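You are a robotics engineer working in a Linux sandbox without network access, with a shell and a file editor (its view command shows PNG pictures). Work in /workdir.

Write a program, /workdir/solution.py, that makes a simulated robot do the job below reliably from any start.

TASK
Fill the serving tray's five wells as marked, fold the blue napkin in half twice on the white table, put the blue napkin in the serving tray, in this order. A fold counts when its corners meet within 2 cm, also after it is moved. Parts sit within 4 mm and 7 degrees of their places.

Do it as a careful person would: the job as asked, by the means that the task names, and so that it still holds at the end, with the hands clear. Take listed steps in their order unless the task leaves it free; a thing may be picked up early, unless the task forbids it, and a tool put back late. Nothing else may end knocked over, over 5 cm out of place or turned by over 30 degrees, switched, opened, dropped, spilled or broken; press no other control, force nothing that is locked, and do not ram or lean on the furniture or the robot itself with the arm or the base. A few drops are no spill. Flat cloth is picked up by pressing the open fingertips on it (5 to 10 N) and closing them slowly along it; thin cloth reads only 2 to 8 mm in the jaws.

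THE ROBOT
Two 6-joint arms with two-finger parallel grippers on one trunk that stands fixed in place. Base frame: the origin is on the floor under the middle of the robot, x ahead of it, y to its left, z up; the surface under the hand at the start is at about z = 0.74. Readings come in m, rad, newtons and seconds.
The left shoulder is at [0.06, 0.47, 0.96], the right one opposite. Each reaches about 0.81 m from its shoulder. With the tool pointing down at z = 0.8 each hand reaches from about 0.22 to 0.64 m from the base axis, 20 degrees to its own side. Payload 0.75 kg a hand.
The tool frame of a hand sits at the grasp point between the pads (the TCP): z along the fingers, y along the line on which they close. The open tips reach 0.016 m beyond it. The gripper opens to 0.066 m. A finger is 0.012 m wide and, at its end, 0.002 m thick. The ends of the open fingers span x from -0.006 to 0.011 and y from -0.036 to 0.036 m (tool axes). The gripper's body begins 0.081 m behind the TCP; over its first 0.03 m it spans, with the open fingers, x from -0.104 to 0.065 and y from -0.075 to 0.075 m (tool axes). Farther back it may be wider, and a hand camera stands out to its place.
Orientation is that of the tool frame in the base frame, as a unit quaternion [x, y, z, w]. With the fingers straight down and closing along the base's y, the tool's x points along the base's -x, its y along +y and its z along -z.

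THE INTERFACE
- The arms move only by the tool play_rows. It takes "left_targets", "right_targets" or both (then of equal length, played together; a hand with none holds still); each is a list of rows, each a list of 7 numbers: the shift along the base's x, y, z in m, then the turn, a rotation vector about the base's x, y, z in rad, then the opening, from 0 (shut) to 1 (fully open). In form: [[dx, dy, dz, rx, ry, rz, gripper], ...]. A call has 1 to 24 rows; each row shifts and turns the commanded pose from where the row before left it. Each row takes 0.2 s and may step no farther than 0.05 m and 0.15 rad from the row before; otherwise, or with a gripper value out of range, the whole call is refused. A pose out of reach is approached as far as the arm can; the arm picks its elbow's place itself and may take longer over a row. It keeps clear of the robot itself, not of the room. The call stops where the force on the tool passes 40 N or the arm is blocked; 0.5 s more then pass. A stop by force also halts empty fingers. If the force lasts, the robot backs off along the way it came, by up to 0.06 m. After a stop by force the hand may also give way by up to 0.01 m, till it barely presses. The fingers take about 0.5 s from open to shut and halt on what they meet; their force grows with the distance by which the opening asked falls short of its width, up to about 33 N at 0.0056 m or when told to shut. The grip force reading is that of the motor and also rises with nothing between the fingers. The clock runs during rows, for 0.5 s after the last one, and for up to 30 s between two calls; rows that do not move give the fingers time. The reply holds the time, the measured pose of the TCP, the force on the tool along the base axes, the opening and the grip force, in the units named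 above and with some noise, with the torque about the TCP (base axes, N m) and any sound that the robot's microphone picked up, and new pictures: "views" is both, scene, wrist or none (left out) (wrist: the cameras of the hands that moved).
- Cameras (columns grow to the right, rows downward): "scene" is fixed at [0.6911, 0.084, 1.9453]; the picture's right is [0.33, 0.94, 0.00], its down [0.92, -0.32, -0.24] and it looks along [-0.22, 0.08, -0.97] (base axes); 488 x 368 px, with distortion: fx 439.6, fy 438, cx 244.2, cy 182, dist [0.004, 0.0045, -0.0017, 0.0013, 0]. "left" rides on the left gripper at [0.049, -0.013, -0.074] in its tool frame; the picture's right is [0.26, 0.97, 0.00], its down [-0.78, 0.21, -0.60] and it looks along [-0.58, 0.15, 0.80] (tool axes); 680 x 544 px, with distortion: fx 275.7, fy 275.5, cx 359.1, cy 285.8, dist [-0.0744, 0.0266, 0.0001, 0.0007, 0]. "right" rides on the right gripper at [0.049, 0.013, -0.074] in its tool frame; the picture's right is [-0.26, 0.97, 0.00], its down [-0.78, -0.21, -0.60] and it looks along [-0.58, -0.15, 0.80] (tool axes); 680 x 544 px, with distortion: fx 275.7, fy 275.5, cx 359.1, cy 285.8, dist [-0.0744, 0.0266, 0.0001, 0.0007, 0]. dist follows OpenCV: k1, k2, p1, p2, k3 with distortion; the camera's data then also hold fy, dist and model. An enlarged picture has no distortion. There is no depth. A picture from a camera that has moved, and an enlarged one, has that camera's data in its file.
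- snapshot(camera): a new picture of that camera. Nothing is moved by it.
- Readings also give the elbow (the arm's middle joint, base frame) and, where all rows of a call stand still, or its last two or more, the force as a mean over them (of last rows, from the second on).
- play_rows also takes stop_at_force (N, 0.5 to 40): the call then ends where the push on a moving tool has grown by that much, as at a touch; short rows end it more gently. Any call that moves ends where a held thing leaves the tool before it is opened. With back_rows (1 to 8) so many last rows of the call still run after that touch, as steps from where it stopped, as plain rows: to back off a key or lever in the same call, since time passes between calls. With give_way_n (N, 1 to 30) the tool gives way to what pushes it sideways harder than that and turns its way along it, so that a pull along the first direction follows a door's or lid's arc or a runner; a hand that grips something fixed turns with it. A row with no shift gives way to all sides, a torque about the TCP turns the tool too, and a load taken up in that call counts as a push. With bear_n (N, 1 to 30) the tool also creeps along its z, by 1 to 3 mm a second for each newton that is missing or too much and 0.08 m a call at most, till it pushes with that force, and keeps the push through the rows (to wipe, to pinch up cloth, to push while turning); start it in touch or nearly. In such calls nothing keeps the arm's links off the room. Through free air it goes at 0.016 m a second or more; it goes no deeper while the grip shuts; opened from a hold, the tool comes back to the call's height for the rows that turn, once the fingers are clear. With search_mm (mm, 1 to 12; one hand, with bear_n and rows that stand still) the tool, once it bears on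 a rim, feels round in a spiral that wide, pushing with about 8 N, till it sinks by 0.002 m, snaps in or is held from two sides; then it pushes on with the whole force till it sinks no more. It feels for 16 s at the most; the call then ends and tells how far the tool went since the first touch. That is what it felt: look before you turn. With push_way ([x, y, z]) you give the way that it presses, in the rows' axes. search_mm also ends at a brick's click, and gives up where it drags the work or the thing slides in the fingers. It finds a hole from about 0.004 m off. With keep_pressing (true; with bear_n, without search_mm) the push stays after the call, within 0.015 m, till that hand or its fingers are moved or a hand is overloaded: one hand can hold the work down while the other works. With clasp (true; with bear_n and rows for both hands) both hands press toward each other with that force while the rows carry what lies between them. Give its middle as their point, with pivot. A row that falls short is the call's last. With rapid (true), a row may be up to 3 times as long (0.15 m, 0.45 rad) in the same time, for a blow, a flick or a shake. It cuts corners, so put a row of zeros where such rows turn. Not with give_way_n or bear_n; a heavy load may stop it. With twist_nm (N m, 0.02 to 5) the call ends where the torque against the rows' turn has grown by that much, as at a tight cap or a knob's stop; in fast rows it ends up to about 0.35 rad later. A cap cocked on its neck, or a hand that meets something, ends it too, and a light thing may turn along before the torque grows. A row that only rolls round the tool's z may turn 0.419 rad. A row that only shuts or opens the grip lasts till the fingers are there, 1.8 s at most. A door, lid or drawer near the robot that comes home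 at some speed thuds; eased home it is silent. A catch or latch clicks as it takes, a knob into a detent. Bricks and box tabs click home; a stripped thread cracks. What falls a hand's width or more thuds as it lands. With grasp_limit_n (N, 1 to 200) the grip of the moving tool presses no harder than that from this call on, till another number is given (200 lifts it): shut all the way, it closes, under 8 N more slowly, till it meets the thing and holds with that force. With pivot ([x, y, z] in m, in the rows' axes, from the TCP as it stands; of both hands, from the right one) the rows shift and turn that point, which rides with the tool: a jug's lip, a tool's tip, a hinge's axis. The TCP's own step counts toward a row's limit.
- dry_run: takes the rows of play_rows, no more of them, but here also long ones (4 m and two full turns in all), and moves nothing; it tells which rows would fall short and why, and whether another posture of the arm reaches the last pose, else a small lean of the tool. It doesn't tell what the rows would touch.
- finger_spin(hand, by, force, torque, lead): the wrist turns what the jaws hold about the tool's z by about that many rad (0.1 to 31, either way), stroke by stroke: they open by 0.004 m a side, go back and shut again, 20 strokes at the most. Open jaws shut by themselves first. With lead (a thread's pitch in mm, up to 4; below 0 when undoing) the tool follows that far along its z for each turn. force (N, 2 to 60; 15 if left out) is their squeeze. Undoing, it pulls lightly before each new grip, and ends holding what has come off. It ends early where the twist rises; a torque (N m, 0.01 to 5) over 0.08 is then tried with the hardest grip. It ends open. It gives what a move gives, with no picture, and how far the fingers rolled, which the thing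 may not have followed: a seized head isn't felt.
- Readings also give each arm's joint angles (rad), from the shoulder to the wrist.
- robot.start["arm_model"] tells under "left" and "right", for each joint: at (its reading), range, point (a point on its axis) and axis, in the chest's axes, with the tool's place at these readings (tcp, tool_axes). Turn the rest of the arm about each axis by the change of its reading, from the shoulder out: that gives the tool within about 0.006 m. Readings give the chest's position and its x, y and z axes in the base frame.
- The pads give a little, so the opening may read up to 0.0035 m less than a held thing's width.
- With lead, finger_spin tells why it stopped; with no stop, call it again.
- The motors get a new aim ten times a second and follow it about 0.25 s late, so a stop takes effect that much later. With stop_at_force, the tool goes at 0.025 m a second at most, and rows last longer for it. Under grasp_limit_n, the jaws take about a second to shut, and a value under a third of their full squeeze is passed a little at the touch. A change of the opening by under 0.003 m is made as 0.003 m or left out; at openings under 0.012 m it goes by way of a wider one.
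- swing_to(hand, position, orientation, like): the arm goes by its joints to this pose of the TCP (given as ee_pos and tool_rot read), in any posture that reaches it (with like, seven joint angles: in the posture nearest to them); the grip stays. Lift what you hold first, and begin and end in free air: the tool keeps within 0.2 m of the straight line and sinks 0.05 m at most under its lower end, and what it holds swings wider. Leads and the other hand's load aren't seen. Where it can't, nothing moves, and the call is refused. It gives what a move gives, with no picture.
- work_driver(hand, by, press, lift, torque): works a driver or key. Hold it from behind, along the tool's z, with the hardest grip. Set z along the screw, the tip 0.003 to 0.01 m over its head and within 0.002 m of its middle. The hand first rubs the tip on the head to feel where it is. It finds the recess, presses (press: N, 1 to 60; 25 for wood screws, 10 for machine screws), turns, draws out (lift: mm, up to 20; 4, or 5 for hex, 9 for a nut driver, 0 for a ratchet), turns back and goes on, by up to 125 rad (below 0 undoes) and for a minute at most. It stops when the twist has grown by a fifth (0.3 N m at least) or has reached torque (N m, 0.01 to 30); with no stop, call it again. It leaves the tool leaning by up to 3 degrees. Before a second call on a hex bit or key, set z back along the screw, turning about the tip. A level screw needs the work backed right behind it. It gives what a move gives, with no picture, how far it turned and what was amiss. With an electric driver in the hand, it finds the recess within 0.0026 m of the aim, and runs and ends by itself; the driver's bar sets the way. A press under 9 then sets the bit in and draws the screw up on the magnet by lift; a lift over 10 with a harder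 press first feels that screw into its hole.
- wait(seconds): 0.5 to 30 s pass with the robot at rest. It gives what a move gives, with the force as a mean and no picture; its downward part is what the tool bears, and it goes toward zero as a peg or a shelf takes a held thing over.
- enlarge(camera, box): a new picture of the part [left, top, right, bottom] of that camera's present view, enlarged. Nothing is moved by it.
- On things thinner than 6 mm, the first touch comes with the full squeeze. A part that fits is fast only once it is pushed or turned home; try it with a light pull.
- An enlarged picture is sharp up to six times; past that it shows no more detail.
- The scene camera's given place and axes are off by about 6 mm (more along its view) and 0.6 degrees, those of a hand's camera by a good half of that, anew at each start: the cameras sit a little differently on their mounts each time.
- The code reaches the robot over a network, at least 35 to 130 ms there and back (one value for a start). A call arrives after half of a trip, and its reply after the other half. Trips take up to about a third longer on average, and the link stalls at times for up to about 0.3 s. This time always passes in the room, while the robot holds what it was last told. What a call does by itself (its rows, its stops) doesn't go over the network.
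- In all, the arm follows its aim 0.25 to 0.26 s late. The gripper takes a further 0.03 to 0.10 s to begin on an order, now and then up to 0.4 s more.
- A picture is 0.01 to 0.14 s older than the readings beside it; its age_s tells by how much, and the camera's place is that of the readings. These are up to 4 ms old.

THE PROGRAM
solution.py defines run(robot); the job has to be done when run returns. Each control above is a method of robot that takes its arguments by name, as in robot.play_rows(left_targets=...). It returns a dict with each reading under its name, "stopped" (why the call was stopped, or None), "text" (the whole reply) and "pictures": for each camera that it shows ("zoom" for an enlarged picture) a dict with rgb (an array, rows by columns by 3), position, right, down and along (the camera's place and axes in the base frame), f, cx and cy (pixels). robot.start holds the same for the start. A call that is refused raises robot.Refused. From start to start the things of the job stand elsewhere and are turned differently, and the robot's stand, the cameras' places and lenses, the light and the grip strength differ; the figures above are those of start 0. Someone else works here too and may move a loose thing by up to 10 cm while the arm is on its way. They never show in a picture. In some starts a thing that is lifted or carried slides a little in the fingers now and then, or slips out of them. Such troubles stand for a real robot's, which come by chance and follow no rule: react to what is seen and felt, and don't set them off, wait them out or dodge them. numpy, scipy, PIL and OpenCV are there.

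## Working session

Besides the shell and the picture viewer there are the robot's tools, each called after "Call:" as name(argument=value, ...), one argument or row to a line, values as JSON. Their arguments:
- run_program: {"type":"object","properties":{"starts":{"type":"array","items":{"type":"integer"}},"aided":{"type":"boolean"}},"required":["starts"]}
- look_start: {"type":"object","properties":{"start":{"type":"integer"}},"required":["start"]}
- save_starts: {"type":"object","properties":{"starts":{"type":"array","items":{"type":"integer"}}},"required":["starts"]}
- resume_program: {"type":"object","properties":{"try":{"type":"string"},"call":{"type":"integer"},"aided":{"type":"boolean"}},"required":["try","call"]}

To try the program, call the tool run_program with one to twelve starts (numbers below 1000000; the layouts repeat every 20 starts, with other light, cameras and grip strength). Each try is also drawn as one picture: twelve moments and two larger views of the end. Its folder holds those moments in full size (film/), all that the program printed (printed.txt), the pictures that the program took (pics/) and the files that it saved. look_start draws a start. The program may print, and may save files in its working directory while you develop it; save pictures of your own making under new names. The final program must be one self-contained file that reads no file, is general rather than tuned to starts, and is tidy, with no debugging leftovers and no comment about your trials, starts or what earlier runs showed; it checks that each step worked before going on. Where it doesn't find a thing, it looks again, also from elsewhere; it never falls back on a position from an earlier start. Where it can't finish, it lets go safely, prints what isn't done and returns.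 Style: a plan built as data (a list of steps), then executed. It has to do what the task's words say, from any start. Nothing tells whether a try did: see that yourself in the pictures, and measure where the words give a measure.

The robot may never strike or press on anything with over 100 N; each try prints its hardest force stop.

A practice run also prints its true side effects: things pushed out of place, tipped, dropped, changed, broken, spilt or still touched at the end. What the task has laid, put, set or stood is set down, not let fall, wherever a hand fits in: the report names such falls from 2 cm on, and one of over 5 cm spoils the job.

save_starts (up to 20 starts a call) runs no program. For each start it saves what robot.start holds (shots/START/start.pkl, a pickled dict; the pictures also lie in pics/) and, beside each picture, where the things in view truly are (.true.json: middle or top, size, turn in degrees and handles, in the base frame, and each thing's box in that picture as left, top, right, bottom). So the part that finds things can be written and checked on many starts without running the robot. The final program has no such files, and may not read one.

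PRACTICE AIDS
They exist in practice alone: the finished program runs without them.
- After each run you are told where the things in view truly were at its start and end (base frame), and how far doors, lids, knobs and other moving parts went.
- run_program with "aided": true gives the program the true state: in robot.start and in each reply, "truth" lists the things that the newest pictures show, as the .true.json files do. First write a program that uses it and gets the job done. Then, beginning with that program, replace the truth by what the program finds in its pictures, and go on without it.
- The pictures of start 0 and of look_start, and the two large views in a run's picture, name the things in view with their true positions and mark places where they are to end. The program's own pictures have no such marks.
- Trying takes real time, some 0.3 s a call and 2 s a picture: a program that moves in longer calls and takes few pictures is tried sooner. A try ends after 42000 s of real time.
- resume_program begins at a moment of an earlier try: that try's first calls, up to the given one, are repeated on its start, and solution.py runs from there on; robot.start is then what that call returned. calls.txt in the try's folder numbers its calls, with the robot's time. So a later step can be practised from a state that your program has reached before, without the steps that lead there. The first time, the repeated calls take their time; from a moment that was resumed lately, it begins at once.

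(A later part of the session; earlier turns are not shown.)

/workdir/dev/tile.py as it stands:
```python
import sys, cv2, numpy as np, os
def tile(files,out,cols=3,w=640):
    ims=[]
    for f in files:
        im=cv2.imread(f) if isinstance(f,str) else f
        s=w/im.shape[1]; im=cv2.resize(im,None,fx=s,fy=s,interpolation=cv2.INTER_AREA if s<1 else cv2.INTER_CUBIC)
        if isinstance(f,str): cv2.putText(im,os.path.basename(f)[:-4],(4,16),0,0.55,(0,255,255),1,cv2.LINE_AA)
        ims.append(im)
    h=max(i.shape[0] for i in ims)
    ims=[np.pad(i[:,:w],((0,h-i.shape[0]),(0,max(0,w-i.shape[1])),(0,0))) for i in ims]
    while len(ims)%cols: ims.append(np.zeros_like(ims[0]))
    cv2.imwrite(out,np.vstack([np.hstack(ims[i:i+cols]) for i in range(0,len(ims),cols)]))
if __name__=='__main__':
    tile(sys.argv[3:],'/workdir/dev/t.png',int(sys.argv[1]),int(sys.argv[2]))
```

```bash
cd /workdir && cat src/c_cloth_see.py src/z_dev.py dev/pic.py dev/util.py
```

```text
# ---------------------------------------------------------------- seeing the napkin

CLOTH_Z = TABLE_Z + 0.0015
CHECK_LOOK = (0.85, 0.52, 0.17, 0.25)
CHECK_PITCH, STRIPE, CHECKS = 0.0603, 0.0133, 6
HALF_SIDE = CHECKS * CHECK_PITCH / 2
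WORK_AREA = ((0.16, -0.42), (0.86, 0.62))


class Map:
    """A picture redrawn as seen from straight above, on a level plane; rows run along x and columns along y."""

    def __init__(self, view, low, high, height, cell=0.001):
        self.low, self.cell, self.height = np.array(low[:2], float), cell, height
        axes = [np.arange(a, b, cell) for a, b in zip(low[:2], high[:2])]
        self.points = grid(*axes, [height]).reshape(len(axes[0]), len(axes[1]), 3)
        pixels = view.project(self.points)
        self.seen = view.sees(pixels, 0)
        self.rgb = view.colour(pixels, 0.5) * self.seen[..., None]
        bright = self.rgb[self.seen] if self.seen.any() else np.ones((1, 3))
        self.white = np.median(bright[bright.min(1) >= np.percentile(bright.min(1), 85)], 0)
        self.shade = self.rgb / np.maximum(self.white, 1)

    def place(self, columns_rows):
        cells = np.asarray(columns_rows, float).reshape(-1, 2)[:, ::-1]
        return np.c_[self.low + cells * self.cell, np.full(len(cells), self.height)]

    def cells(self, points):
        return ((np.asarray(points)[..., :2] - self.low) / self.cell)[..., ::-1]

    def blueness(self):
        red, _, blue = np.moveaxis(self.shade, -1, 0)
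        return (blue - red) / (blue + red + 0.1)


def check_edges(plan):
    """The outlines of the napkin's dark squares."""
    dark = plan.blueness() > 0.27
    red = cv2.GaussianBlur(plan.shade[..., 0], (0, 0), 0.8)
    slope = np.stack(np.gradient(cv2.GaussianBlur(red, (0, 0), 1.2))[::-1], -1)
    edges = Edges()
    for outline in cv2.findContours(dark.astype(np.uint8), cv2.RETR_LIST, cv2.CHAIN_APPROX_NONE)[0]:
        if cv2.contourArea(outline) * plan.cell ** 2 < 4e-4:
            continue
        cells = outline[::8, 0].astype(np.float32)
        outward = unit(sample(slope, cells))
        offsets = np.arange(-4, 4.1, 0.25)
        rise = np.maximum(np.gradient(sample(red, cells[:, None] + outward[:, None] * offsets[:, None]), axis=1), 0)
        weights = np.maximum(rise - 0.5 * rise.max(1, keepdims=True), 0) + 1e-9
        cells = cells + outward * ((weights * offsets).sum(1) / weights.sum(1))[:, None]
        across = np.c_[outward[:, ::-1], np.zeros(len(cells))]
        edges += Edges(plan.place(cells), np.cross(UP, across), [CHECK_LOOK] * len(cells))[rise.sum(1) > 0.2]
    return edges


def flat(point, yaw):
    """A frame on the table."""
    return pose([point[0], point[1], TABLE_Z], turn(UP * yaw))


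def rigid_fit(points, places):
    """The level shift and turn that take the points closest to the places."""
    a, b = points - points.mean(0), places - places.mean(0)
    rotation = turn(UP * np.arctan2(np.cross(a, b)[:, 2].sum(), (a * b)[:, :2].sum()))
    return pose(places.mean(0) - rotation @ points.mean(0), rotation)


class Cloth:
    """What a picture shows of the napkin: its outline, the middles of its whole dark squares, and their edges."""

    def __init__(self, view, height=CLOTH_Z, area=WORK_AREA):
        self.plan = plan = Map(view, *area, height)
        self.blue = blue = cv2.GaussianBlur(plan.blueness(), (0, 0), 1.0) * (plan.shade[..., 2] > 0.3)
        cloth = cv2.morphologyEx((blue > 0.045).astype(np.uint8), cv2.MORPH_CLOSE, np.ones((5, 5)))
        labels, count = ndimage.label(cv2.morphologyEx(cloth, cv2.MORPH_OPEN, np.ones((3, 3))))
        darks = ndimage.sum(blue > 0.27, labels, np.arange(count + 1))
        if darks[1:].max(initial=0) * plan.cell ** 2 < 0.003:
            raise Trouble("the napkin is not in sight")
        mask = ndimage.binary_fill_holes(labels == 1 + darks[1:].argmax())
        self.outline = plan.place(cv2.findContours(mask.astype(np.uint8), cv2.RETR_EXTERNAL, cv2.CHAIN_APPROX_NONE)[0][0])
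        self.share = mask.sum() * plan.cell ** 2 / (2 * HALF_SIDE) ** 2
        self.edges = check_edges(plan)
        red = cv2.GaussianBlur(plan.shade[..., 0], (0, 0), 0.8)
        dark = mask & (red < (np.median(red[mask & (blue > 0.27)]) + np.median(red[mask & (blue < 0.2)])) / 2)
        dark = cv2.morphologyEx(dark.astype(np.uint8), cv2.MORPH_OPEN, np.ones((7, 7)))
        _, _, stats, middles = cv2.connectedComponentsWithStats(dark)
        sizes = stats[:, cv2.CC_STAT_AREA] * (plan.cell / (CHECK_PITCH - STRIPE)) ** 2
        self.squares = plan.place(middles[(sizes > 0.8) & (sizes < 1.25)])

    def box(self):
        """The frame of the smallest rectangle round the outline, turned by 45 degrees at most, and its sides."""
        corners = cv2.boxPoints(cv2.minAreaRect(self.outline[:, :2].astype(np.float32)))
        frame = flat(corners.mean(0), wrap(4 * heading(corners[1] - corners[0])) / 4)
        return frame, np.ptp(apply(inverse(frame), self.outline), axis=0)[:2]

    def blueness_at(self, points):
        return sample(self.blue, self.plan.cells(points))


class Weave:
    """The napkin's own shape, taken while it lies open: where its threads run, in a frame at its middle."""

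    def __init__(self, cloth):
        frame, _ = cloth.box()
        if len(cloth.squares) < 30:
            raise Trouble("the napkin is not seen lying open")
        local = apply(inverse(frame), cloth.squares)[:, :2]
        index = np.round((local - (local.min(0) + local.max(0)) / 2) / CHECK_PITCH - 0.5) + 0.5
        self.threads = np.c_[index * CHECK_PITCH, np.zeros(len(index))]
        for axis, way in enumerate(np.eye(3)[:2]):
            beyond = [cloth.squares[index[:, axis] * side > 2] + side * CHECK_PITCH / 2 * frame[:3, axis] for side in (-1, 1)]
            low, high = (np.median(cloth.blueness_at(points)) for points in beyond)
            self.threads += np.sign(low - high) * STRIPE / 2 * way
        self.frame = rigid_fit(self.threads, cloth.squares)
        self.squares = apply(inverse(self.frame), cloth.squares)
        nearness = self.nearness(self.threads)
        self.weights = np.linalg.solve(nearness + 0.01 * np.eye(len(nearness)), self.squares - self.threads)

    def nearness(self, threads):
        distances = np.linalg.norm(np.reshape(threads, (-1, 1, 3)) - self.threads, axis=2)
        return np.exp(-0.5 * (distances / 0.08) ** 2)

    def at(self, along, across):
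        """Where the point that far from the middle, counted along the threads, lies in the napkin's frame."""
        threads = np.stack(np.broadcast_arrays(along, across, 0.0), -1)
        return threads + (self.nearness(threads) @ self.weights).reshape(threads.shape)

    def top_layer(self, cloth, guess, uppermost):
        """The napkin's frame as it lies for the part that is uppermost (a test on thread places), from a guess."""
        own = self.squares[uppermost(self.threads)]
        for reach in (0.029, 0.015, 0.006):
            distances = np.linalg.norm(apply(guess, own)[:, None] - cloth.squares, axis=2)
            matched = distances.min(1, initial=1) < reach
            if matched.sum() < max(2, len(own) / 2):
                raise Trouble("the napkin's top layer does not lie flat")
            guess = rigid_fit(own[matched], cloth.squares[distances.argmin(1)[matched]])
        return guess


# ---- development aids
import time, os, pickle
np.set_printoptions(precision=1, suppress=True, linewidth=200)
T0 = time.time()
CALLS = [0]
TRUTH = {}
LOG = open("log.txt", "w") if "runs" in os.getcwd() else None
def say(*a): print(*a, file=LOG, flush=True)
def note(*a): say("   ", *a)
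def trace(body, reply, plans):
    odd = [l for l in reply["text"].split("\n") if not l.startswith(("left_", "right_", "chest", "t:")) and "joints allow" not in l]
    o = f'[{CALLS[0]}] t={reply["t"]:.1f} ({time.time()-T0:.0f})'
    for arm in plans: o += f' | {arm.name[0]} {1e3*arm.tool[:3,3]} F{arm.force} T{100*arm.torque} w{1e3*arm.width:.1f}'
    say(o, *odd, reply["stopped"] or "")
class Spy:
    def __init__(s, robot):
        s._r = robot; s.start = robot.start; s.Refused = robot.Refused; s.log = [("start", {}, robot.start)]; s._see(robot.start)
    def _see(s, r):
        seen = set()
        for t in r.get("truth") or []:
            if t["name"] not in seen: TRUTH[t["name"]] = t; seen.add(t["name"])
    def __getattr__(s, name):
        def call(**k):
            r = getattr(s._r, name)(**k); CALLS[0] += 1; s._see(r); s.log.append((name, k, r)); return r
        return call
def nap(tag=""):
    t = TRUTH.get("blue napkin")
    if t is None: return
    c = np.array(t["own_corners"]); d = lambda i, j: round(1e3 * np.linalg.norm(c[i] - c[j]))
    say("    NAPKIN", tag, (1e3 * c).round().astype(int).tolist(), t["top_z"], t["lies_open"], "d03 d12 d01 d23 d02 d13", d(0, 3), d(1, 2), d(0, 1), d(2, 3), d(0, 2), d(1, 3)); return c
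def start_number():
    import re
    return int(re.search(r"start(\d+)", os.getcwd()).group(1))
"""usage: pic.py COLS WIDTH run:starts:kind:indices ...   e.g. 007:3,4:zoom:-1"""
import sys, glob, os, cv2; sys.path.insert(0,'/workdir/dev')
from tile import tile
if os.path.exists('/workdir/dev/t.png'): os.remove('/workdir/dev/t.png')
ims=[]
for a in sys.argv[3:]:
    run,starts,kinds,idx=a.split(':')
    for s in starts.split(','):
      for kind in kinds.split(','):
        d=glob.glob(f'/workdir/runs/{run}_start{s}*')
        d=[x for x in d if x.endswith(f'start{s}')] or d
        fs=sorted(glob.glob(d[0]+f'/pics/*_{kind}.png'))
        for i in (range(len(fs)) if idx=='all' else map(int,idx.split(','))):
            if not -len(fs)<=i<len(fs): continue
            im=cv2.imread(fs[i]); im=cv2.LUT(im,((__import__('numpy').arange(256)/255)**0.8*255).astype('uint8')); cv2.putText(im,f's{s} {os.path.basename(fs[i])[:-4]}',(4,24),0,0.8*im.shape[1]/680,(0,255,255),2,cv2.LINE_AA); ims.append(im)
tile(ims,'/workdir/dev/t.png',int(sys.argv[1]),int(sys.argv[2]))
import json, pickle, numpy as np, cv2
np.set_printoptions(precision=4,suppress=True,linewidth=200)
def loadpic(path):
    path=path[:-4] if path.endswith('.png') else path
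    p=json.load(open(path+'.json'))
    for k in ('position','right','down','along','dist'):
        if k in p: p[k]=np.array(p[k],float)
    p['rgb']=cv2.imread(path+'.png')[:,:,::-1].copy()
    return p
def start(s): return pickle.load(open(f'/workdir/shots/{s}/start.pkl','rb'))
def truth(s):
    T={}
    for t in json.load(open(f'/workdir/shots/{s}/pics/000_scene.true.json'))['things']: T.setdefault(t['name'],t)
    return T
def proj(p,X):
    X=np.asarray(X,float); d=X-p['position']
    z=d@p['along']; x=d@p['right']/z; y=d@p['down']/z
    if 'dist' in p:
        k1,k2,p1,p2,k3=p['dist']; r=x*x+y*y; g=1+r*(k1+r*(k2+r*k3))
        x,y=x*g+2*p1*x*y+p2*(r+2*x*x), y*g+p1*(r+2*y*y)+2*p2*x*y
    return np.stack([p['f']*x+p['cx'],p.get('fy',p['f'])*y+p['cy']],-1)
def ortho(p,c,yaw,z,xr,yr,res):
    a=np.radians(yaw); u=np.arange(xr[0],xr[1],res); v=np.arange(yr[1],yr[0],-res)
    U,V=np.meshgrid(u,v)
    X=np.stack([c[0]+U*np.cos(a)-V*np.sin(a),c[1]+U*np.sin(a)+V*np.cos(a),U*0+z],-1)
    m=proj(p,X).astype(np.float32)
    return cv2.remap(p['rgb'],m[...,0],m[...,1],cv2.INTER_CUBIC)
def scatter(x,y,c=None,title='',w=320,h=300):
    im=np.full((h,w,3),255,np.uint8);x=np.array(x);y=np.array(y)
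    fx=lambda v:int(30+(v-x.min())/(np.ptp(x)+1e-12)*(w-40));fy=lambda v:int(h-25-(v-y.min())/(np.ptp(y)+1e-12)*(h-50))
    cv2.line(im,(fx(0),0),(fx(0),h),(200,200,200));cv2.line(im,(0,fy(0)),(w,fy(0)),(200,200,200))
    pal=[(255,0,0),(0,0,255),(0,160,0),(200,0,200),(0,160,200),(100,100,100),(0,0,0)]
    for i in range(len(x)): cv2.circle(im,(fx(x[i]),fy(y[i])),2,pal[int(c[i])%7] if c is not None else pal[0],-1)
    cv2.putText(im,f'{title} y[{y.min():.3g},{y.max():.3g}]',(2,12),0,0.42,(0,0,0));cv2.putText(im,f'x[{x.min():.3g},{x.max():.3g}]',(2,h-5),0,0.42,(0,0,0))
    return im
```

Call:
run_program(
  starts=[0,1,2,3,4,5,6,7,8,9,10,11],
  aided=true,
)

```text
start 0: the program ran to its end; ended at 85 s after 29 calls; force stops 0; side effects: none; picture: runs/014_start0/film.png
truly, at the start (base frame, m): serving tray middle [0.568, 0.34, 0.756], turned 86.0 degrees; juice glass middle [0.585, 0.424, 0.786], turned 86.0 degrees; green dip pot middle [0.676, 0.372, 0.769], turned 86.0 degrees; yellow butter pot middle [0.668, 0.272, 0.767], turned 86.0 degrees; white salt shaker middle [0.571, 0.245, 0.773], turned 86.0 degrees; black pepper shaker middle [0.578, 0.329, 0.773], turned 86.0 degrees; blue napkin middle [0.445, -0.02, 0.74], its own corners [[0.261, 0.169, 0.741], [0.259, -0.194, 0.741], [0.62, -0.203, 0.741], [0.622, 0.161, 0.741]], 100% lying open; white table top [0.52, 0.13, 0.74], turned -90.0 degrees; serving tray top [0.61, 0.337, 0.746], turned 86.0 degrees
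truly, at the end (base frame, m): serving tray middle [0.568, 0.34, 0.756], turned 86.0 degrees; juice glass middle [0.585, 0.424, 0.786], turned 86.0 degrees; green dip pot middle [0.676, 0.372, 0.769], turned 86.0 degrees; yellow butter pot middle [0.668, 0.272, 0.767], turned 86.0 degrees; white salt shaker middle [0.571, 0.245, 0.773], turned 86.0 degrees; black pepper shaker middle [0.578, 0.329, 0.773], turned 86.0 degrees; blue napkin middle [0.427, 0.013, 0.744], its own corners [[0.54, -0.046, 0.741], [0.511, -0.051, 0.747], [0.498, -0.057, 0.747], [0.512, -0.087, 0.743]], 29% lying open; white table top [0.52, 0.13, 0.74], turned -90.0 degrees; serving tray top [0.61, 0.337, 0.746], turned 86.0 degrees; yellow screw cap middle [0.28, -0.493, 0.757], turned 0.0 degrees; red screw cap middle [0.28, -0.428, 0.757], turned 0.0 degrees; blue screw cap middle [0.28, -0.558, 0.757], turned 0.0 degrees; white dripper middle [0.355, -0.501, 0.76], turned 0.0 degrees; white dripper middle [0.355, -0.453, 0.76], turned 0.0 degrees; white dripper middle [0.355, -0.549, 0.76], turned 0.0 degrees; dripper stand middle [0.355, -0.525, 0.748], turned -90.0 degrees

start 1: the program ran to its end; ended at 86 s after 30 calls; force stops 0; side effects: none; picture: runs/014_start1/film.png
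truly, at the start (base frame, m): serving tray middle [0.503, 0.396, 0.756], turned -98.0 degrees; juice glass middle [0.481, 0.313, 0.786], turned -98.0 degrees; green dip pot middle [0.393, 0.371, 0.769], turned -98.0 degrees; yellow butter pot middle [0.407, 0.47, 0.767], turned -98.0 degrees; white salt shaker middle [0.506, 0.492, 0.773], turned -98.0 degrees; black pepper shaker middle [0.494, 0.407, 0.773], turned -98.0 degrees; blue napkin middle [0.485, -0.081, 0.74], its own corners [[0.329, 0.131, 0.741], [0.28, -0.227, 0.741], [0.633, -0.286, 0.741], [0.685, 0.074, 0.741]], 100% lying open; white table top [0.52, 0.13, 0.74], turned -90.0 degrees; serving tray top [0.462, 0.402, 0.746], turned -98.0 degrees
truly, at the end (base frame, m): serving tray middle [0.503, 0.396, 0.756], turned -98.0 degrees; juice glass middle [0.481, 0.313, 0.786], turned -98.0 degrees; green dip pot middle [0.393, 0.371, 0.769], turned -98.0 degrees; yellow butter pot middle [0.407, 0.47, 0.767], turned -98.0 degrees; white salt shaker middle [0.506, 0.492, 0.773], turned -98.0 degrees; black pepper shaker middle [0.494, 0.407, 0.773], turned -98.0 degrees; blue napkin middle [0.426, -0.008, 0.745], its own corners [[0.542, -0.063, 0.741], [0.502, -0.09, 0.741], [0.491, -0.11, 0.741], [0.53, -0.082, 0.741]], 30% lying open; white table top [0.52, 0.13, 0.74], turned -90.0 degrees; serving tray top [0.462, 0.402, 0.746], turned -98.0 degrees; yellow screw cap middle [0.28, -0.493, 0.757], turned 0.0 degrees; red screw cap middle [0.28, -0.428, 0.757], turned 0.0 degrees; blue screw cap middle [0.28, -0.558, 0.757], turned 0.0 degrees; white dripper middle [0.355, -0.501, 0.76], turned 0.0 degrees; white dripper middle [0.355, -0.453, 0.76], turned 0.0 degrees; white dripper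 middle [0.355, -0.549, 0.76], turned 0.0 degrees; dripper stand middle [0.355, -0.525, 0.748], turned -90.0 degrees

start 2: the program ran to its end; ended at 85 s after 31 calls; force stops 0; side effects: none; picture: runs/014_start2/film.png
truly, at the start (base frame, m): serving tray middle [0.565, 0.343, 0.756], turned -88.0 degrees; juice glass middle [0.557, 0.258, 0.786], turned -88.0 degrees; green dip pot middle [0.461, 0.3, 0.769], turned -88.0 degrees; yellow butter pot middle [0.458, 0.4, 0.767], turned -88.0 degrees; white salt shaker middle [0.552, 0.438, 0.773], turned -88.0 degrees; black pepper shaker middle [0.554, 0.353, 0.773], turned -88.0 degrees; blue napkin middle [0.442, -0.074, 0.74], its own corners [[0.27, 0.125, 0.741], [0.247, -0.237, 0.741], [0.606, -0.266, 0.741], [0.628, 0.096, 0.741]], 100% lying open; white table top [0.52, 0.13, 0.74], turned -90.0 degrees; serving tray top [0.523, 0.342, 0.746], turned -88.0 degrees
truly, at the end (base frame, m): serving tray middle [0.565, 0.343, 0.756], turned -88.0 degrees; juice glass middle [0.557, 0.258, 0.786], turned -88.0 degrees; green dip pot middle [0.461, 0.3, 0.769], turned -88.0 degrees; yellow butter pot middle [0.458, 0.4, 0.767], turned -88.0 degrees; white salt shaker middle [0.552, 0.438, 0.773], turned -88.0 degrees; black pepper shaker middle [0.554, 0.353, 0.773], turned -88.0 degrees; blue napkin middle [0.433, 0.044, 0.751], its own corners [[0.531, 0.088, 0.741], [0.427, 0.036, 0.74], [0.506, -0.084, 0.741], [0.482, -0.095, 0.741]], 33% lying open; white table top [0.52, 0.13, 0.74], turned -90.0 degrees; serving tray top [0.523, 0.342, 0.746], turned -88.0 degrees; yellow screw cap middle [0.28, -0.493, 0.757], turned 0.0 degrees; red screw cap middle [0.28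, -0.428, 0.757], turned 0.0 degrees; blue screw cap middle [0.28, -0.558, 0.757], turned 0.0 degrees; white dripper middle [0.355, -0.501, 0.76], turned 0.0 degrees; white dripper middle [0.355, -0.453, 0.76], turned 0.0 degrees; white dripper middle [0.355, -0.549, 0.76], turned 0.0 degrees; green screw cap middle [0.28, -0.623, 0.757], turned 0.0 degrees

start 3: the program ran to its end; ended at 81 s after 31 calls; force stops 0; side effects: none; picture: runs/014_start3/film.png
truly, at the start (base frame, m): serving tray middle [0.558, 0.372, 0.756], turned -77.0 degrees; juice glass middle [0.567, 0.287, 0.786], turned -77.0 degrees; green dip pot middle [0.464, 0.31, 0.769], turned -77.0 degrees; yellow butter pot middle [0.442, 0.408, 0.767], turned -77.0 degrees; white salt shaker middle [0.527, 0.463, 0.773], turned -77.0 degrees; black pepper shaker middle [0.546, 0.38, 0.773], turned -77.0 degrees; blue napkin middle [0.495, -0.02, 0.74], its own corners [[0.311, 0.169, 0.741], [0.309, -0.194, 0.741], [0.67, -0.203, 0.741], [0.672, 0.161, 0.741]], 100% lying open; white table top [0.57, 0.13, 0.74], turned -90.0 degrees; serving tray top [0.517, 0.363, 0.746], turned -77.0 degrees
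truly, at the end (base frame, m): serving tray middle [0.558, 0.372, 0.756], turned -77.0 degrees; juice glass middle [0.567, 0.287, 0.786], turned -77.0 degrees; green dip pot middle [0.464, 0.31, 0.769], turned -77.0 degrees; yellow butter pot middle [0.442, 0.408, 0.767], turned -77.0 degrees; white salt shaker middle [0.527, 0.463, 0.773], turned -77.0 degrees; black pepper shaker middle [0.546, 0.38, 0.773], turned -77.0 degrees; blue napkin middle [0.449, 0.039, 0.747], its own corners [[0.595, 0.104, 0.741], [0.448, 0.094, 0.74], [0.521, -0.073, 0.741], [0.52, -0.095, 0.741]], 36% lying open; white table top [0.57, 0.13, 0.74], turned -90.0 degrees; serving tray top [0.517, 0.363, 0.746], turned -77.0 degrees; yellow screw cap middle [0.33, -0.493, 0.757], turned 0.0 degrees; red screw cap middle [0.33, -0.428, 0.757], turned 0.0 degrees; blue screw cap middle [0.33, -0.558, 0.757], turned 0.0 degrees; white dripper middle [0.405, -0.501, 0.76], turned 0.0 degrees; white dripper middle [0.405, -0.453, 0.76], turned 0.0 degrees; green screw cap middle [0.33, -0.623, 0.757], turned 0.0 degrees; white dripper middle [0.405, -0.549, 0.76], turned 0.0 degrees

start 4: the program ran to its end; ended at 49 s after 18 calls; force stops 0; side effects: none; picture: runs/014_start4/film.png
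truly, at the start (base frame, m): serving tray middle [0.465, 0.354, 0.756], turned -94.0 degrees; juice glass middle [0.45, 0.27, 0.786], turned -94.0 degrees; green dip pot middle [0.358, 0.321, 0.769], turned -94.0 degrees; yellow butter pot middle [0.364, 0.421, 0.767], turned -94.0 degrees; white salt shaker middle [0.461, 0.45, 0.773], turned -94.0 degrees; black pepper shaker middle [0.456, 0.365, 0.773], turned -94.0 degrees; blue napkin middle [0.477, -0.009, 0.74], its own corners [[0.269, 0.152, 0.741], [0.318, -0.206, 0.741], [0.675, -0.165, 0.741], [0.626, 0.194, 0.741]], 100% lying open; white table top [0.57, 0.13, 0.74], turned -90.0 degrees; serving tray top [0.424, 0.357, 0.746], turned -94.0 degrees
truly, at the end (base frame, m): serving tray middle [0.465, 0.354, 0.756], turned -94.0 degrees; juice glass middle [0.45, 0.27, 0.786], turned -94.0 degrees; green dip pot middle [0.358, 0.321, 0.769], turned -94.0 degrees; yellow butter pot middle [0.364, 0.421, 0.767], turned -94.0 degrees; white salt shaker middle [0.461, 0.45, 0.773], turned -94.0 degrees; black pepper shaker middle [0.456, 0.365, 0.773], turned -94.0 degrees; blue napkin middle [0.391, -0.067, 0.742], its own corners [[0.46, 0.129, 0.741], [0.476, -0.234, 0.741], [0.478, -0.253, 0.741], [0.48, 0.11, 0.741]], 55% lying open; white table top [0.57, 0.13, 0.74], turned -90.0 degrees; serving tray top [0.424, 0.357, 0.746], turned -94.0 degrees; red screw cap middle [0.33, -0.428, 0.757], turned 0.0 degrees; white dripper middle [0.405, -0.453, 0.76], turned 0.0 degrees; white dripper middle [0.405, -0.501, 0.76], turned 0.0 degrees; yellow screw cap middle [0.33, -0.493, 0.757], turned 0.0 degrees

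start 5: the program ran to its end; ended at 124 s after 47 calls; force stops 0; side effects: none; picture: runs/014_start5/film.png
truly, at the start (base frame, m): serving tray middle [0.476, 0.392, 0.756], turned 81.0 degrees; juice glass middle [0.499, 0.475, 0.786], turned 81.0 degrees; green dip pot middle [0.586, 0.416, 0.769], turned 81.0 degrees; yellow butter pot middle [0.57, 0.317, 0.767], turned 81.0 degrees; white salt shaker middle [0.471, 0.297, 0.773], turned 81.0 degrees; black pepper shaker middle [0.484, 0.381, 0.773], turned 81.0 degrees; blue napkin middle [0.479, -0.053, 0.74], its own corners [[0.296, 0.136, 0.741], [0.293, -0.227, 0.741], [0.653, -0.236, 0.741], [0.656, 0.127, 0.741]], 100% lying open; white table top [0.57, 0.13, 0.74], turned -90.0 degrees; serving tray top [0.517, 0.386, 0.746], turned 81.0 degrees
truly, at the end (base frame, m): serving tray middle [0.476, 0.392, 0.756], turned 81.0 degrees; juice glass middle [0.499, 0.475, 0.786], turned 81.0 degrees; green dip pot middle [0.586, 0.416, 0.769], turned 81.0 degrees; yellow butter pot middle [0.57, 0.317, 0.767], turned 81.0 degrees; white salt shaker middle [0.471, 0.297, 0.773], turned 81.0 degrees; black pepper shaker middle [0.484, 0.381, 0.773], turned 81.0 degrees; blue napkin middle [0.363, 0.046, 0.746], its own corners [[0.45, 0.143, 0.741], [0.398, 0.134, 0.741], [0.416, 0.026, 0.74], [0.454, 0.116, 0.742]], 27% lying open; white table top [0.57, 0.13, 0.74], turned -90.0 degrees; serving tray top [0.517, 0.386, 0.746], turned 81.0 degrees

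start 6: the program ran to its end; ended at 13 s after 6 calls; force stops 1, the hardest at 44 N; side effects: tt tray is still touched; picture: runs/014_start6/film.png
truly, at the start (base frame, m): serving tray middle [0.495, 0.377, 0.756], turned -93.0 degrees; juice glass middle [0.481, 0.293, 0.786], turned -93.0 degrees; green dip pot middle [0.388, 0.342, 0.769], turned -93.0 degrees; yellow butter pot middle [0.392, 0.442, 0.767], turned -93.0 degrees; white salt shaker middle [0.489, 0.472, 0.773], turned -93.0 degrees; black pepper shaker middle [0.485, 0.387, 0.773], turned -93.0 degrees; blue napkin middle [0.468, 0.057, 0.741], its own corners [[0.271, 0.231, 0.741], [0.298, -0.131, 0.741], [0.656, -0.11, 0.741], [0.628, 0.22, 0.777]], 100% lying open; white table top [0.52, 0.18, 0.74], turned -90.0 degrees; serving tray top [0.453, 0.379, 0.746], turned -93.0 degrees; red screw cap middle [0.28, -0.378, 0.757], turned 0.0 degrees
truly, at the end (base frame, m): serving tray middle [0.503, 0.371, 0.756], turned -91.0 degrees; juice glass middle [0.491, 0.286, 0.786], turned -91.0 degrees; green dip pot middle [0.397, 0.333, 0.769], turned -91.0 degrees; yellow butter pot middle [0.4, 0.433, 0.767], turned -91.0 degrees; white salt shaker middle [0.495, 0.466, 0.773], turned -91.0 degrees; black pepper shaker middle [0.493, 0.381, 0.773], turned -91.0 degrees; blue napkin middle [0.469, 0.056, 0.741], its own corners [[0.277, 0.231, 0.741], [0.298, -0.131, 0.741], [0.656, -0.11, 0.741], [0.63, 0.217, 0.774]], 98% lying open; white table top [0.52, 0.18, 0.74], turned -90.0 degrees; serving tray top [0.462, 0.372, 0.746], turned -91.0 degrees; white dripper middle [0.355, -0.403, 0.76], turned 0.0 degrees; red screw cap middle [0.28, -0.378, 0.757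], turned 0.0 degrees; white dripper middle [0.355, -0.451, 0.76], turned 0.0 degrees; sauce caddy middle [0.475, -0.485, 0.758], turned -90.0 degrees; dripper stand middle [0.355, -0.475, 0.748], turned -90.0 degrees; yellow screw cap middle [0.28, -0.443, 0.757], turned 0.0 degrees; white dripper middle [0.355, -0.499, 0.76], turned 0.0 degrees

start 7: the program ran to its end; ended at 88 s after 32 calls; force stops 0; side effects: none; picture: runs/014_start7/film.png
truly, at the start (base frame, m): serving tray middle [0.461, 0.385, 0.756], turned 177.0 degrees; juice glass middle [0.377, 0.399, 0.786], turned 177.0 degrees; green dip pot middle [0.427, 0.492, 0.769], turned 177.0 degrees; yellow butter pot middle [0.526, 0.487, 0.767], turned 177.0 degrees; white salt shaker middle [0.557, 0.39, 0.773], turned 177.0 degrees; black pepper shaker middle [0.472, 0.394, 0.773], turned 177.0 degrees; blue napkin middle [0.481, -0.078, 0.74], its own corners [[0.306, 0.119, 0.741], [0.288, -0.244, 0.741], [0.647, -0.268, 0.741], [0.665, 0.094, 0.741]], 100% lying open; white table top [0.57, 0.13, 0.74], turned -90.0 degrees; serving tray top [0.463, 0.426, 0.746], turned 177.0 degrees
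truly, at the end (base frame, m): serving tray middle [0.461, 0.385, 0.756], turned 177.0 degrees; juice glass middle [0.377, 0.399, 0.786], turned 177.0 degrees; green dip pot middle [0.427, 0.492, 0.769], turned 177.0 degrees; yellow butter pot middle [0.526, 0.487, 0.767], turned 177.0 degrees; white salt shaker middle [0.557, 0.39, 0.773], turned 177.0 degrees; black pepper shaker middle [0.472, 0.394, 0.773], turned 177.0 degrees; blue napkin middle [0.448, 0.023, 0.753], its own corners [[0.5, 0.133, 0.742], [0.485, 0.005, 0.741], [0.509, -0.103, 0.741], [0.527, -0.099, 0.741]], 31% lying open; white table top [0.57, 0.13, 0.74], turned -90.0 degrees; yellow screw cap middle [0.33, -0.493, 0.757], turned 0.0 degrees; blue screw cap middle [0.33, -0.558, 0.757], turned 0.0 degrees; red screw cap middle [0.33, -0.428, 0.757], turned 0.0 degrees; white dripper middle [0.405, -0.501, 0.76], turned 0.0 degrees; green screw cap middle [0.33, -0.623, 0.757], turned 0.0 degrees; white dripper middle [0.405, -0.549, 0.76], turned 0.0 degrees; dripper stand middle [0.405, -0.525, 0.748], turned -90.0 degrees; white dripper middle [0.405, -0.597, 0.76], turned 0.0 degrees

start 8: the program ran to its end; ended at 43 s after 16 calls; force stops 0; side effects: none; picture: runs/014_start8/film.png
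truly, at the start (base frame, m): serving tray middle [0.453, 0.354, 0.756], turned -94.0 degrees; juice glass middle [0.437, 0.27, 0.786], turned -94.0 degrees; green dip pot middle [0.346, 0.321, 0.769], turned -94.0 degrees; yellow butter pot middle [0.352, 0.421, 0.767], turned -94.0 degrees; white salt shaker middle [0.449, 0.45, 0.773], turned -94.0 degrees; black pepper shaker middle [0.444, 0.365, 0.773], turned -94.0 degrees; blue napkin middle [0.424, -0.084, 0.74], its own corners [[0.265, 0.126, 0.741], [0.219, -0.234, 0.741], [0.575, -0.287, 0.741], [0.621, 0.074, 0.741]], 100% lying open; white table top [0.52, 0.08, 0.74], turned -90.0 degrees; serving tray top [0.412, 0.357, 0.746], turned -94.0 degrees
truly, at the end (base frame, m): serving tray middle [0.453, 0.354, 0.756], turned -94.0 degrees; juice glass middle [0.437, 0.27, 0.786], turned -94.0 degrees; green dip pot middle [0.346, 0.321, 0.769], turned -94.0 degrees; yellow butter pot middle [0.352, 0.421, 0.767], turned -94.0 degrees; white salt shaker middle [0.449, 0.45, 0.773], turned -94.0 degrees; black pepper shaker middle [0.444, 0.365, 0.773], turned -94.0 degrees; blue napkin middle [0.401, -0.066, 0.742], its own corners [[0.47, 0.124, 0.741], [0.469, -0.239, 0.751], [0.449, -0.245, 0.741], [0.473, 0.111, 0.741]], 50% lying open; white table top [0.52, 0.08, 0.74], turned -90.0 degrees; serving tray top [0.412, 0.357, 0.746], turned -94.0 degrees; red screw cap middle [0.28, -0.478, 0.757], turned 0.0 degrees; yellow screw cap middle [0.28, -0.543, 0.757], turned 0.0 degrees; white dripper middle [0.355, -0.503, 0.76], turned 0.0 degrees; blue screw cap middle [0.28, -0.608, 0.757], turned 0.0 degrees; white dripper middle [0.355, -0.551, 0.76], turned 0.0 degrees; white dripper middle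 [0.355, -0.599, 0.76], turned 0.0 degrees; dripper stand middle [0.355, -0.575, 0.748], turned -90.0 degrees

start 9: the program ran to its end; ended at 88 s after 30 calls; force stops 0; side effects: none; picture: runs/014_start9/film.png
truly, at the start (base frame, m): serving tray middle [0.446, 0.347, 0.756], turned -91.0 degrees; juice glass middle [0.434, 0.262, 0.786], turned -91.0 degrees; green dip pot middle [0.34, 0.309, 0.769], turned -91.0 degrees; yellow butter pot middle [0.342, 0.409, 0.767], turned -91.0 degrees; white salt shaker middle [0.438, 0.442, 0.773], turned -91.0 degrees; black pepper shaker middle [0.436, 0.357, 0.773], turned -91.0 degrees; blue napkin middle [0.462, -0.107, 0.74], its own corners [[0.293, 0.095, 0.741], [0.264, -0.267, 0.741], [0.623, -0.302, 0.741], [0.651, 0.06, 0.741]], 100% lying open; white table top [0.52, 0.08, 0.74], turned -90.0 degrees; serving tray top [0.405, 0.348, 0.746], turned -91.0 degrees
truly, at the end (base frame, m): serving tray middle [0.446, 0.347, 0.756], turned -91.0 degrees; juice glass middle [0.434, 0.262, 0.786], turned -91.0 degrees; green dip pot middle [0.34, 0.309, 0.769], turned -91.0 degrees; yellow butter pot middle [0.342, 0.409, 0.767], turned -91.0 degrees; white salt shaker middle [0.438, 0.442, 0.773], turned -91.0 degrees; black pepper shaker middle [0.436, 0.357, 0.773], turned -91.0 degrees; blue napkin middle [0.431, 0.016, 0.75], its own corners [[0.533, 0.038, 0.741], [0.469, 0.054, 0.741], [0.47, -0.075, 0.741], [0.503, -0.096, 0.742]], 28% lying open; white table top [0.52, 0.08, 0.74], turned -90.0 degrees; serving tray top [0.405, 0.348, 0.746], turned -91.0 degrees; red screw cap middle [0.28, -0.478, 0.757], turned 0.0 degrees; yellow screw cap middle [0.28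, -0.543, 0.757], turned 0.0 degrees; white dripper middle [0.355, -0.503, 0.76], turned 0.0 degrees; blue screw cap middle [0.28, -0.608, 0.757], turned 0.0 degrees; white dripper middle [0.355, -0.551, 0.76], turned 0.0 degrees; white dripper middle [0.355, -0.599, 0.76], turned 0.0 degrees; dripper stand middle [0.355, -0.575, 0.748], turned -90.0 degrees

start 10: the program ran to its end; ended at 132 s after 48 calls; force stops 0; side effects: none; picture: runs/014_start10/film.png
truly, at the start (base frame, m): serving tray middle [0.608, 0.373, 0.756], turned -12.0 degrees; juice glass middle [0.69, 0.347, 0.786], turned -12.0 degrees; green dip pot middle [0.627, 0.263, 0.769], turned -12.0 degrees; yellow butter pot middle [0.529, 0.283, 0.767], turned -12.0 degrees; white salt shaker middle [0.513, 0.383, 0.773], turned -12.0 degrees; black pepper shaker middle [0.597, 0.366, 0.773], turned -12.0 degrees; blue napkin middle [0.506, -0.069, 0.74], its own corners [[0.336, 0.132, 0.741], [0.309, -0.229, 0.741], [0.667, -0.263, 0.741], [0.695, 0.099, 0.741]], 100% lying open; white table top [0.57, 0.13, 0.74], turned -90.0 degrees; serving tray top [0.6, 0.333, 0.746], turned -12.0 degrees
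truly, at the end (base frame, m): serving tray middle [0.608, 0.373, 0.756], turned -12.0 degrees; juice glass middle [0.69, 0.347, 0.786], turned -12.0 degrees; green dip pot middle [0.627, 0.263, 0.769], turned -12.0 degrees; yellow butter pot middle [0.529, 0.283, 0.767], turned -12.0 degrees; white salt shaker middle [0.513, 0.383, 0.773], turned -12.0 degrees; black pepper shaker middle [0.597, 0.366, 0.773], turned -12.0 degrees; blue napkin middle [0.41, 0.087, 0.747], its own corners [[0.531, 0.137, 0.741], [0.532, 0.098, 0.741], [0.508, 0.072, 0.741], [0.527, 0.097, 0.744]], 28% lying open; white table top [0.57, 0.13, 0.74], turned -90.0 degrees; serving tray top [0.6, 0.333, 0.746], turned -12.0 degrees; white dripper middle [0.405, -0.453, 0.76], turned 0.0 degrees; red screw cap middle [0.33, -0.428, 0.757], turned 0.0 degrees; white dripper middle [0.405, -0.501, 0.76], turned 0.0 degrees; yellow screw cap middle [0.33, -0.493, 0.757], turned 0.0 degrees; dripper stand middle [0.405, -0.525, 0.748], turned -90.0 degrees; sauce caddy middle [0.525, -0.535, 0.758], turned -90.0 degrees; white dripper middle [0.405, -0.549, 0.76], turned 0.0 degrees

start 11: the program ran to its end; ended at 80 s after 30 calls; force stops 0; side effects: none; picture: runs/014_start11/film.png
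truly, at the start (base frame, m): serving tray middle [0.527, 0.384, 0.756], turned 85.0 degrees; juice glass middle [0.544, 0.468, 0.786], turned 85.0 degrees; green dip pot middle [0.635, 0.415, 0.769], turned 85.0 degrees; yellow butter pot middle [0.627, 0.316, 0.767], turned 85.0 degrees; white salt shaker middle [0.529, 0.289, 0.773], turned 85.0 degrees; black pepper shaker middle [0.536, 0.373, 0.773], turned 85.0 degrees; blue napkin middle [0.467, -0.003, 0.74], its own corners [[0.259, 0.158, 0.741], [0.308, -0.202, 0.741], [0.665, -0.159, 0.741], [0.616, 0.201, 0.741]], 100% lying open; white table top [0.52, 0.18, 0.74], turned -90.0 degrees; serving tray top [0.569, 0.381, 0.746], turned 85.0 degrees
truly, at the end (base frame, m): serving tray middle [0.527, 0.384, 0.756], turned 85.0 degrees; juice glass middle [0.544, 0.468, 0.786], turned 85.0 degrees; green dip pot middle [0.635, 0.415, 0.769], turned 85.0 degrees; yellow butter pot middle [0.627, 0.316, 0.767], turned 85.0 degrees; white salt shaker middle [0.529, 0.289, 0.773], turned 85.0 degrees; black pepper shaker middle [0.536, 0.373, 0.773], turned 85.0 degrees; blue napkin middle [0.441, 0.01, 0.748], its own corners [[0.563, 0.138, 0.741], [0.457, 0.046, 0.741], [0.507, -0.111, 0.741], [0.516, -0.118, 0.743]], 35% lying open; white table top [0.52, 0.18, 0.74], turned -90.0 degrees; serving tray top [0.569, 0.381, 0.746], turned 85.0 degrees; blue screw cap middle [0.28, -0.508, 0.757], turned 0.0 degrees; green screw cap middle [0.28, -0.573, 0.757], turned 0.0 degrees; yellow screw cap middle [0.28, -0.443, 0.757], turned 0.0 degrees; white dripper middle [0.355, -0.499, 0.76], turned 0.0 degrees; white dripper middle [0.355, -0.547, 0.76], turned 0.0 degrees; white dripper middle [0.355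, -0.451, 0.76], turned 0.0 degrees; red screw cap middle [0.28, -0.378, 0.757], turned 0.0 degrees
```

```bash
cd /workdir && for s in 0 1 2 3 4 5 6 7 8 9 10 11; do echo "== $s"; grep -h "VARIANT\|WORST\|WIDTH\|TROUBLE\|FAILED" runs/014_start$s/log.txt | cut -c1-200; done
```

```text
== 0
VARIANT 0.062 4 (0.018, 0.14) 0 0.004
    closed left [ 0.6 -4.2  1.2] [-0.1 -0.6 -0.1] WIDTH 1.9
    closed right [1.6 3.8 1.5] [-0.1 -0.2 -0.1] WIDTH 3.0
    closed left [ 1.6 -3.5  2.5] [-0.5 -0.2 -0.1] WIDTH 3.4
    closed right [0.8 4.2 1. ] [ 0.3 -0.   0. ] WIDTH 7.2
WORST fold2 50 [[25, 14], [-4, 9], [-17, 3], [-3, -27]]
== 1
VARIANT 0.062 7 (0.018, 0.14) 1 0.004
    closed left [ 3.4 -4.6  2.5] [-0.3 -0.6  0.4] WIDTH 1.8
    closed right [2.7 2.4 1.2] [ 0.2 -0.4 -0.3] WIDTH 1.8
    closed left [ 1.2 -2.4  1.9] [-0.2 -0.7  0.2] WIDTH 3.2
    closed right [-0.4  0.5  0.2] [ 0.1 -0.2  0.2] WIDTH 8.8
WORST fold2 69 [[26, 23], [-14, -4], [-25, -24], [14, 4]]
== 2
VARIANT 0.062 5 (0.028, 0.15) 2 0.004
    closed left [-0.3 -3.8  1.8] [-0.1 -0.4  0.1] WIDTH 2.8
    closed right [0.3 2.9 1.5] [-0.4 -0.   0.1] WIDTH 2.1
    closed left [ 2.  -3.6  3.3] [-0.8 -0.9 -0. ] WIDTH 8.8
    closed right [1.4 1.3 1.2] [ 0.2 -0.5 -0.1] WIDTH 8.4
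WORST fold2 189 [[44, 102], [-60, 50], [20, -70], [-4, -81]]
== 3
VARIANT 0.047 5 (0.018, 0.14) 0 0.004
    closed left [ 0.9 -1.7  0.2] [-0.3 -0.3  0.3] WIDTH 1.8
    closed right [ 1.8  1.3 -0.1] [ 0.1 -0.1  0.1] WIDTH 1.8
    closed left [ 2.7 -3.   2.4] [-0.7 -0.7 -0.1] WIDTH 4.8
    closed right [ 1.2  2.1 -0.5] [ 0.1 -0.7  0.3] WIDTH 3.7
WORST fold2 213 [[74, 96], [-73, 86], [0, -80], [-1, -102]]
== 4
VARIANT 0.062 4 (0.018, 0.14) 1 0.004
    closed left [-0.1 -2.9  1.1] [-0.3 -0.5 -0.1] WIDTH 4.5
    closed right [ 1.1 -0.1  0.8] [-0.6  0.  -0.4] WIDTH 2.5
TROUBLE a pose is out of the arm's reach
== 5
VARIANT 0.062 7 (0.018, 0.14) 2 0.004
    closed left [ 1.6 -2.3  1.3] [-0.4 -0.4  0.1] WIDTH 4.2
    closed right [-0.8  0.6  0.6] [-0.3  0.2  0.3] WIDTH 1.9
    closed left [ 1.  -0.2  2. ] [-0.2 -0.6 -0. ] WIDTH 3.4
    closed right [0.4 4.  0.2] [ 0.4 -0.7  0.2] WIDTH 3.0
WORST fold2 28 [[12, -1], [6, 13], [-14, -7], [-5, -6]]
    closed left [2.1 1.8 3.1] [ 0.4 -0.2  0.4] WIDTH 6.8
WORST moved 122 [[20, 38], [-32, 29], [-14, -79], [24, 11]]
== 6
VARIANT 0.062 5 (0.028, 0.15) 0 0.0
TROUBLE an arm was stopped on its way (stopped in row 5 (left hand): the force on the tool passed its limit at 44 N (the readings are from after the stop); the commanded pose is now the measured one)
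== 7
VARIANT 0.047 5 (0.018, 0.14) 1 0.0
    closed left [ 1.6 -2.1  0.9] [-0.1 -0.4 -0.1] WIDTH 1.6
    closed right [1.6 0.8 1.5] [-0.3 -0.2 -0. ] WIDTH 1.6
    closed left [ 2.  -3.3  1.6] [-0.4 -0.8 -0.4] WIDTH 1.6
    closed right [ 2.1 -0.1  0. ] [ 0.2 -0.4 -0.1] WIDTH 1.6
WORST fold2 236 [[-5, 149], [-20, 21], [4, -87], [22, -83]]
== 8
VARIANT 0.062 4 (0.018, 0.14) 2 0.0
    closed left [ 0.7 -4.3  0.5] [-0.3 -0.6  0.1] WIDTH 2.4
    closed right [-0.3  3.9  0.6] [-0.5  0.2 -0.3] WIDTH 2.2
TROUBLE the napkin's top layer does not lie flat
== 9
VARIANT 0.062 7 (0.018, 0.14) 0 0.0
    closed left [ 0.8 -2.3  0.9] [-0.5 -0.3 -0. ] WIDTH 3.4
    closed right [2.1 1.9 0. ] [-0.1  0.1  0.1] WIDTH 1.9
    closed left [ 2.5 -4.   1.4] [-0.9 -0.8 -0.1] WIDTH 5.0
    closed right [ 0.3  2.4 -0.7] [ 0.  -0.6  0.1] WIDTH 10.2
WORST fold2 154 [[39, 58], [-25, 74], [-24, -55], [9, -76]]
== 10
VARIANT 0.062 5 (0.028, 0.15) 1 0.0
    closed left [ 0.2 -4.5  2.7] [-0.1 -0.6  0.2] WIDTH 2.4
    closed right [0.8 2.8 2.4] [ 0.  -0.4  0. ] WIDTH 2.0
    closed left [ 0.1 -2.3  3.3] [ 0.2 -0.4 -0.5] WIDTH 8.5
    closed right [0.2 3.3 0.9] [ 0.1 -0.6  0.2] WIDTH 3.1
WORST fold2 23 [[15, 2], [-8, 2], [-8, 5], [0, -8]]
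    closed left [-1.1 -1.7  2.9] [ 0.3 -0.1 -0. ] WIDTH 3.7
WORST moved 69 [[6, 36], [8, -3], [-16, -29], [2, -4]]
== 11
VARIANT 0.047 5 (0.018, 0.14) 2 0.0
    closed left [ 1.1 -2.4 -1.1] [-0.1 -0.3 -0.1] WIDTH 1.8
    closed right [ 1.   2.7 -1.7] [-0.2  0.   0.3] WIDTH 2.0
    closed left [ 0.2 -3.3 -0.4] [-0.5 -0.6 -0.1] WIDTH 1.8
    closed right [ 0.5  0.4 -2.8] [0.2 0.1 0.6] WIDTH 1.5
WORST fold2 260 [[52, 149], [-54, 57], [-4, -100], [5, -107]]
```

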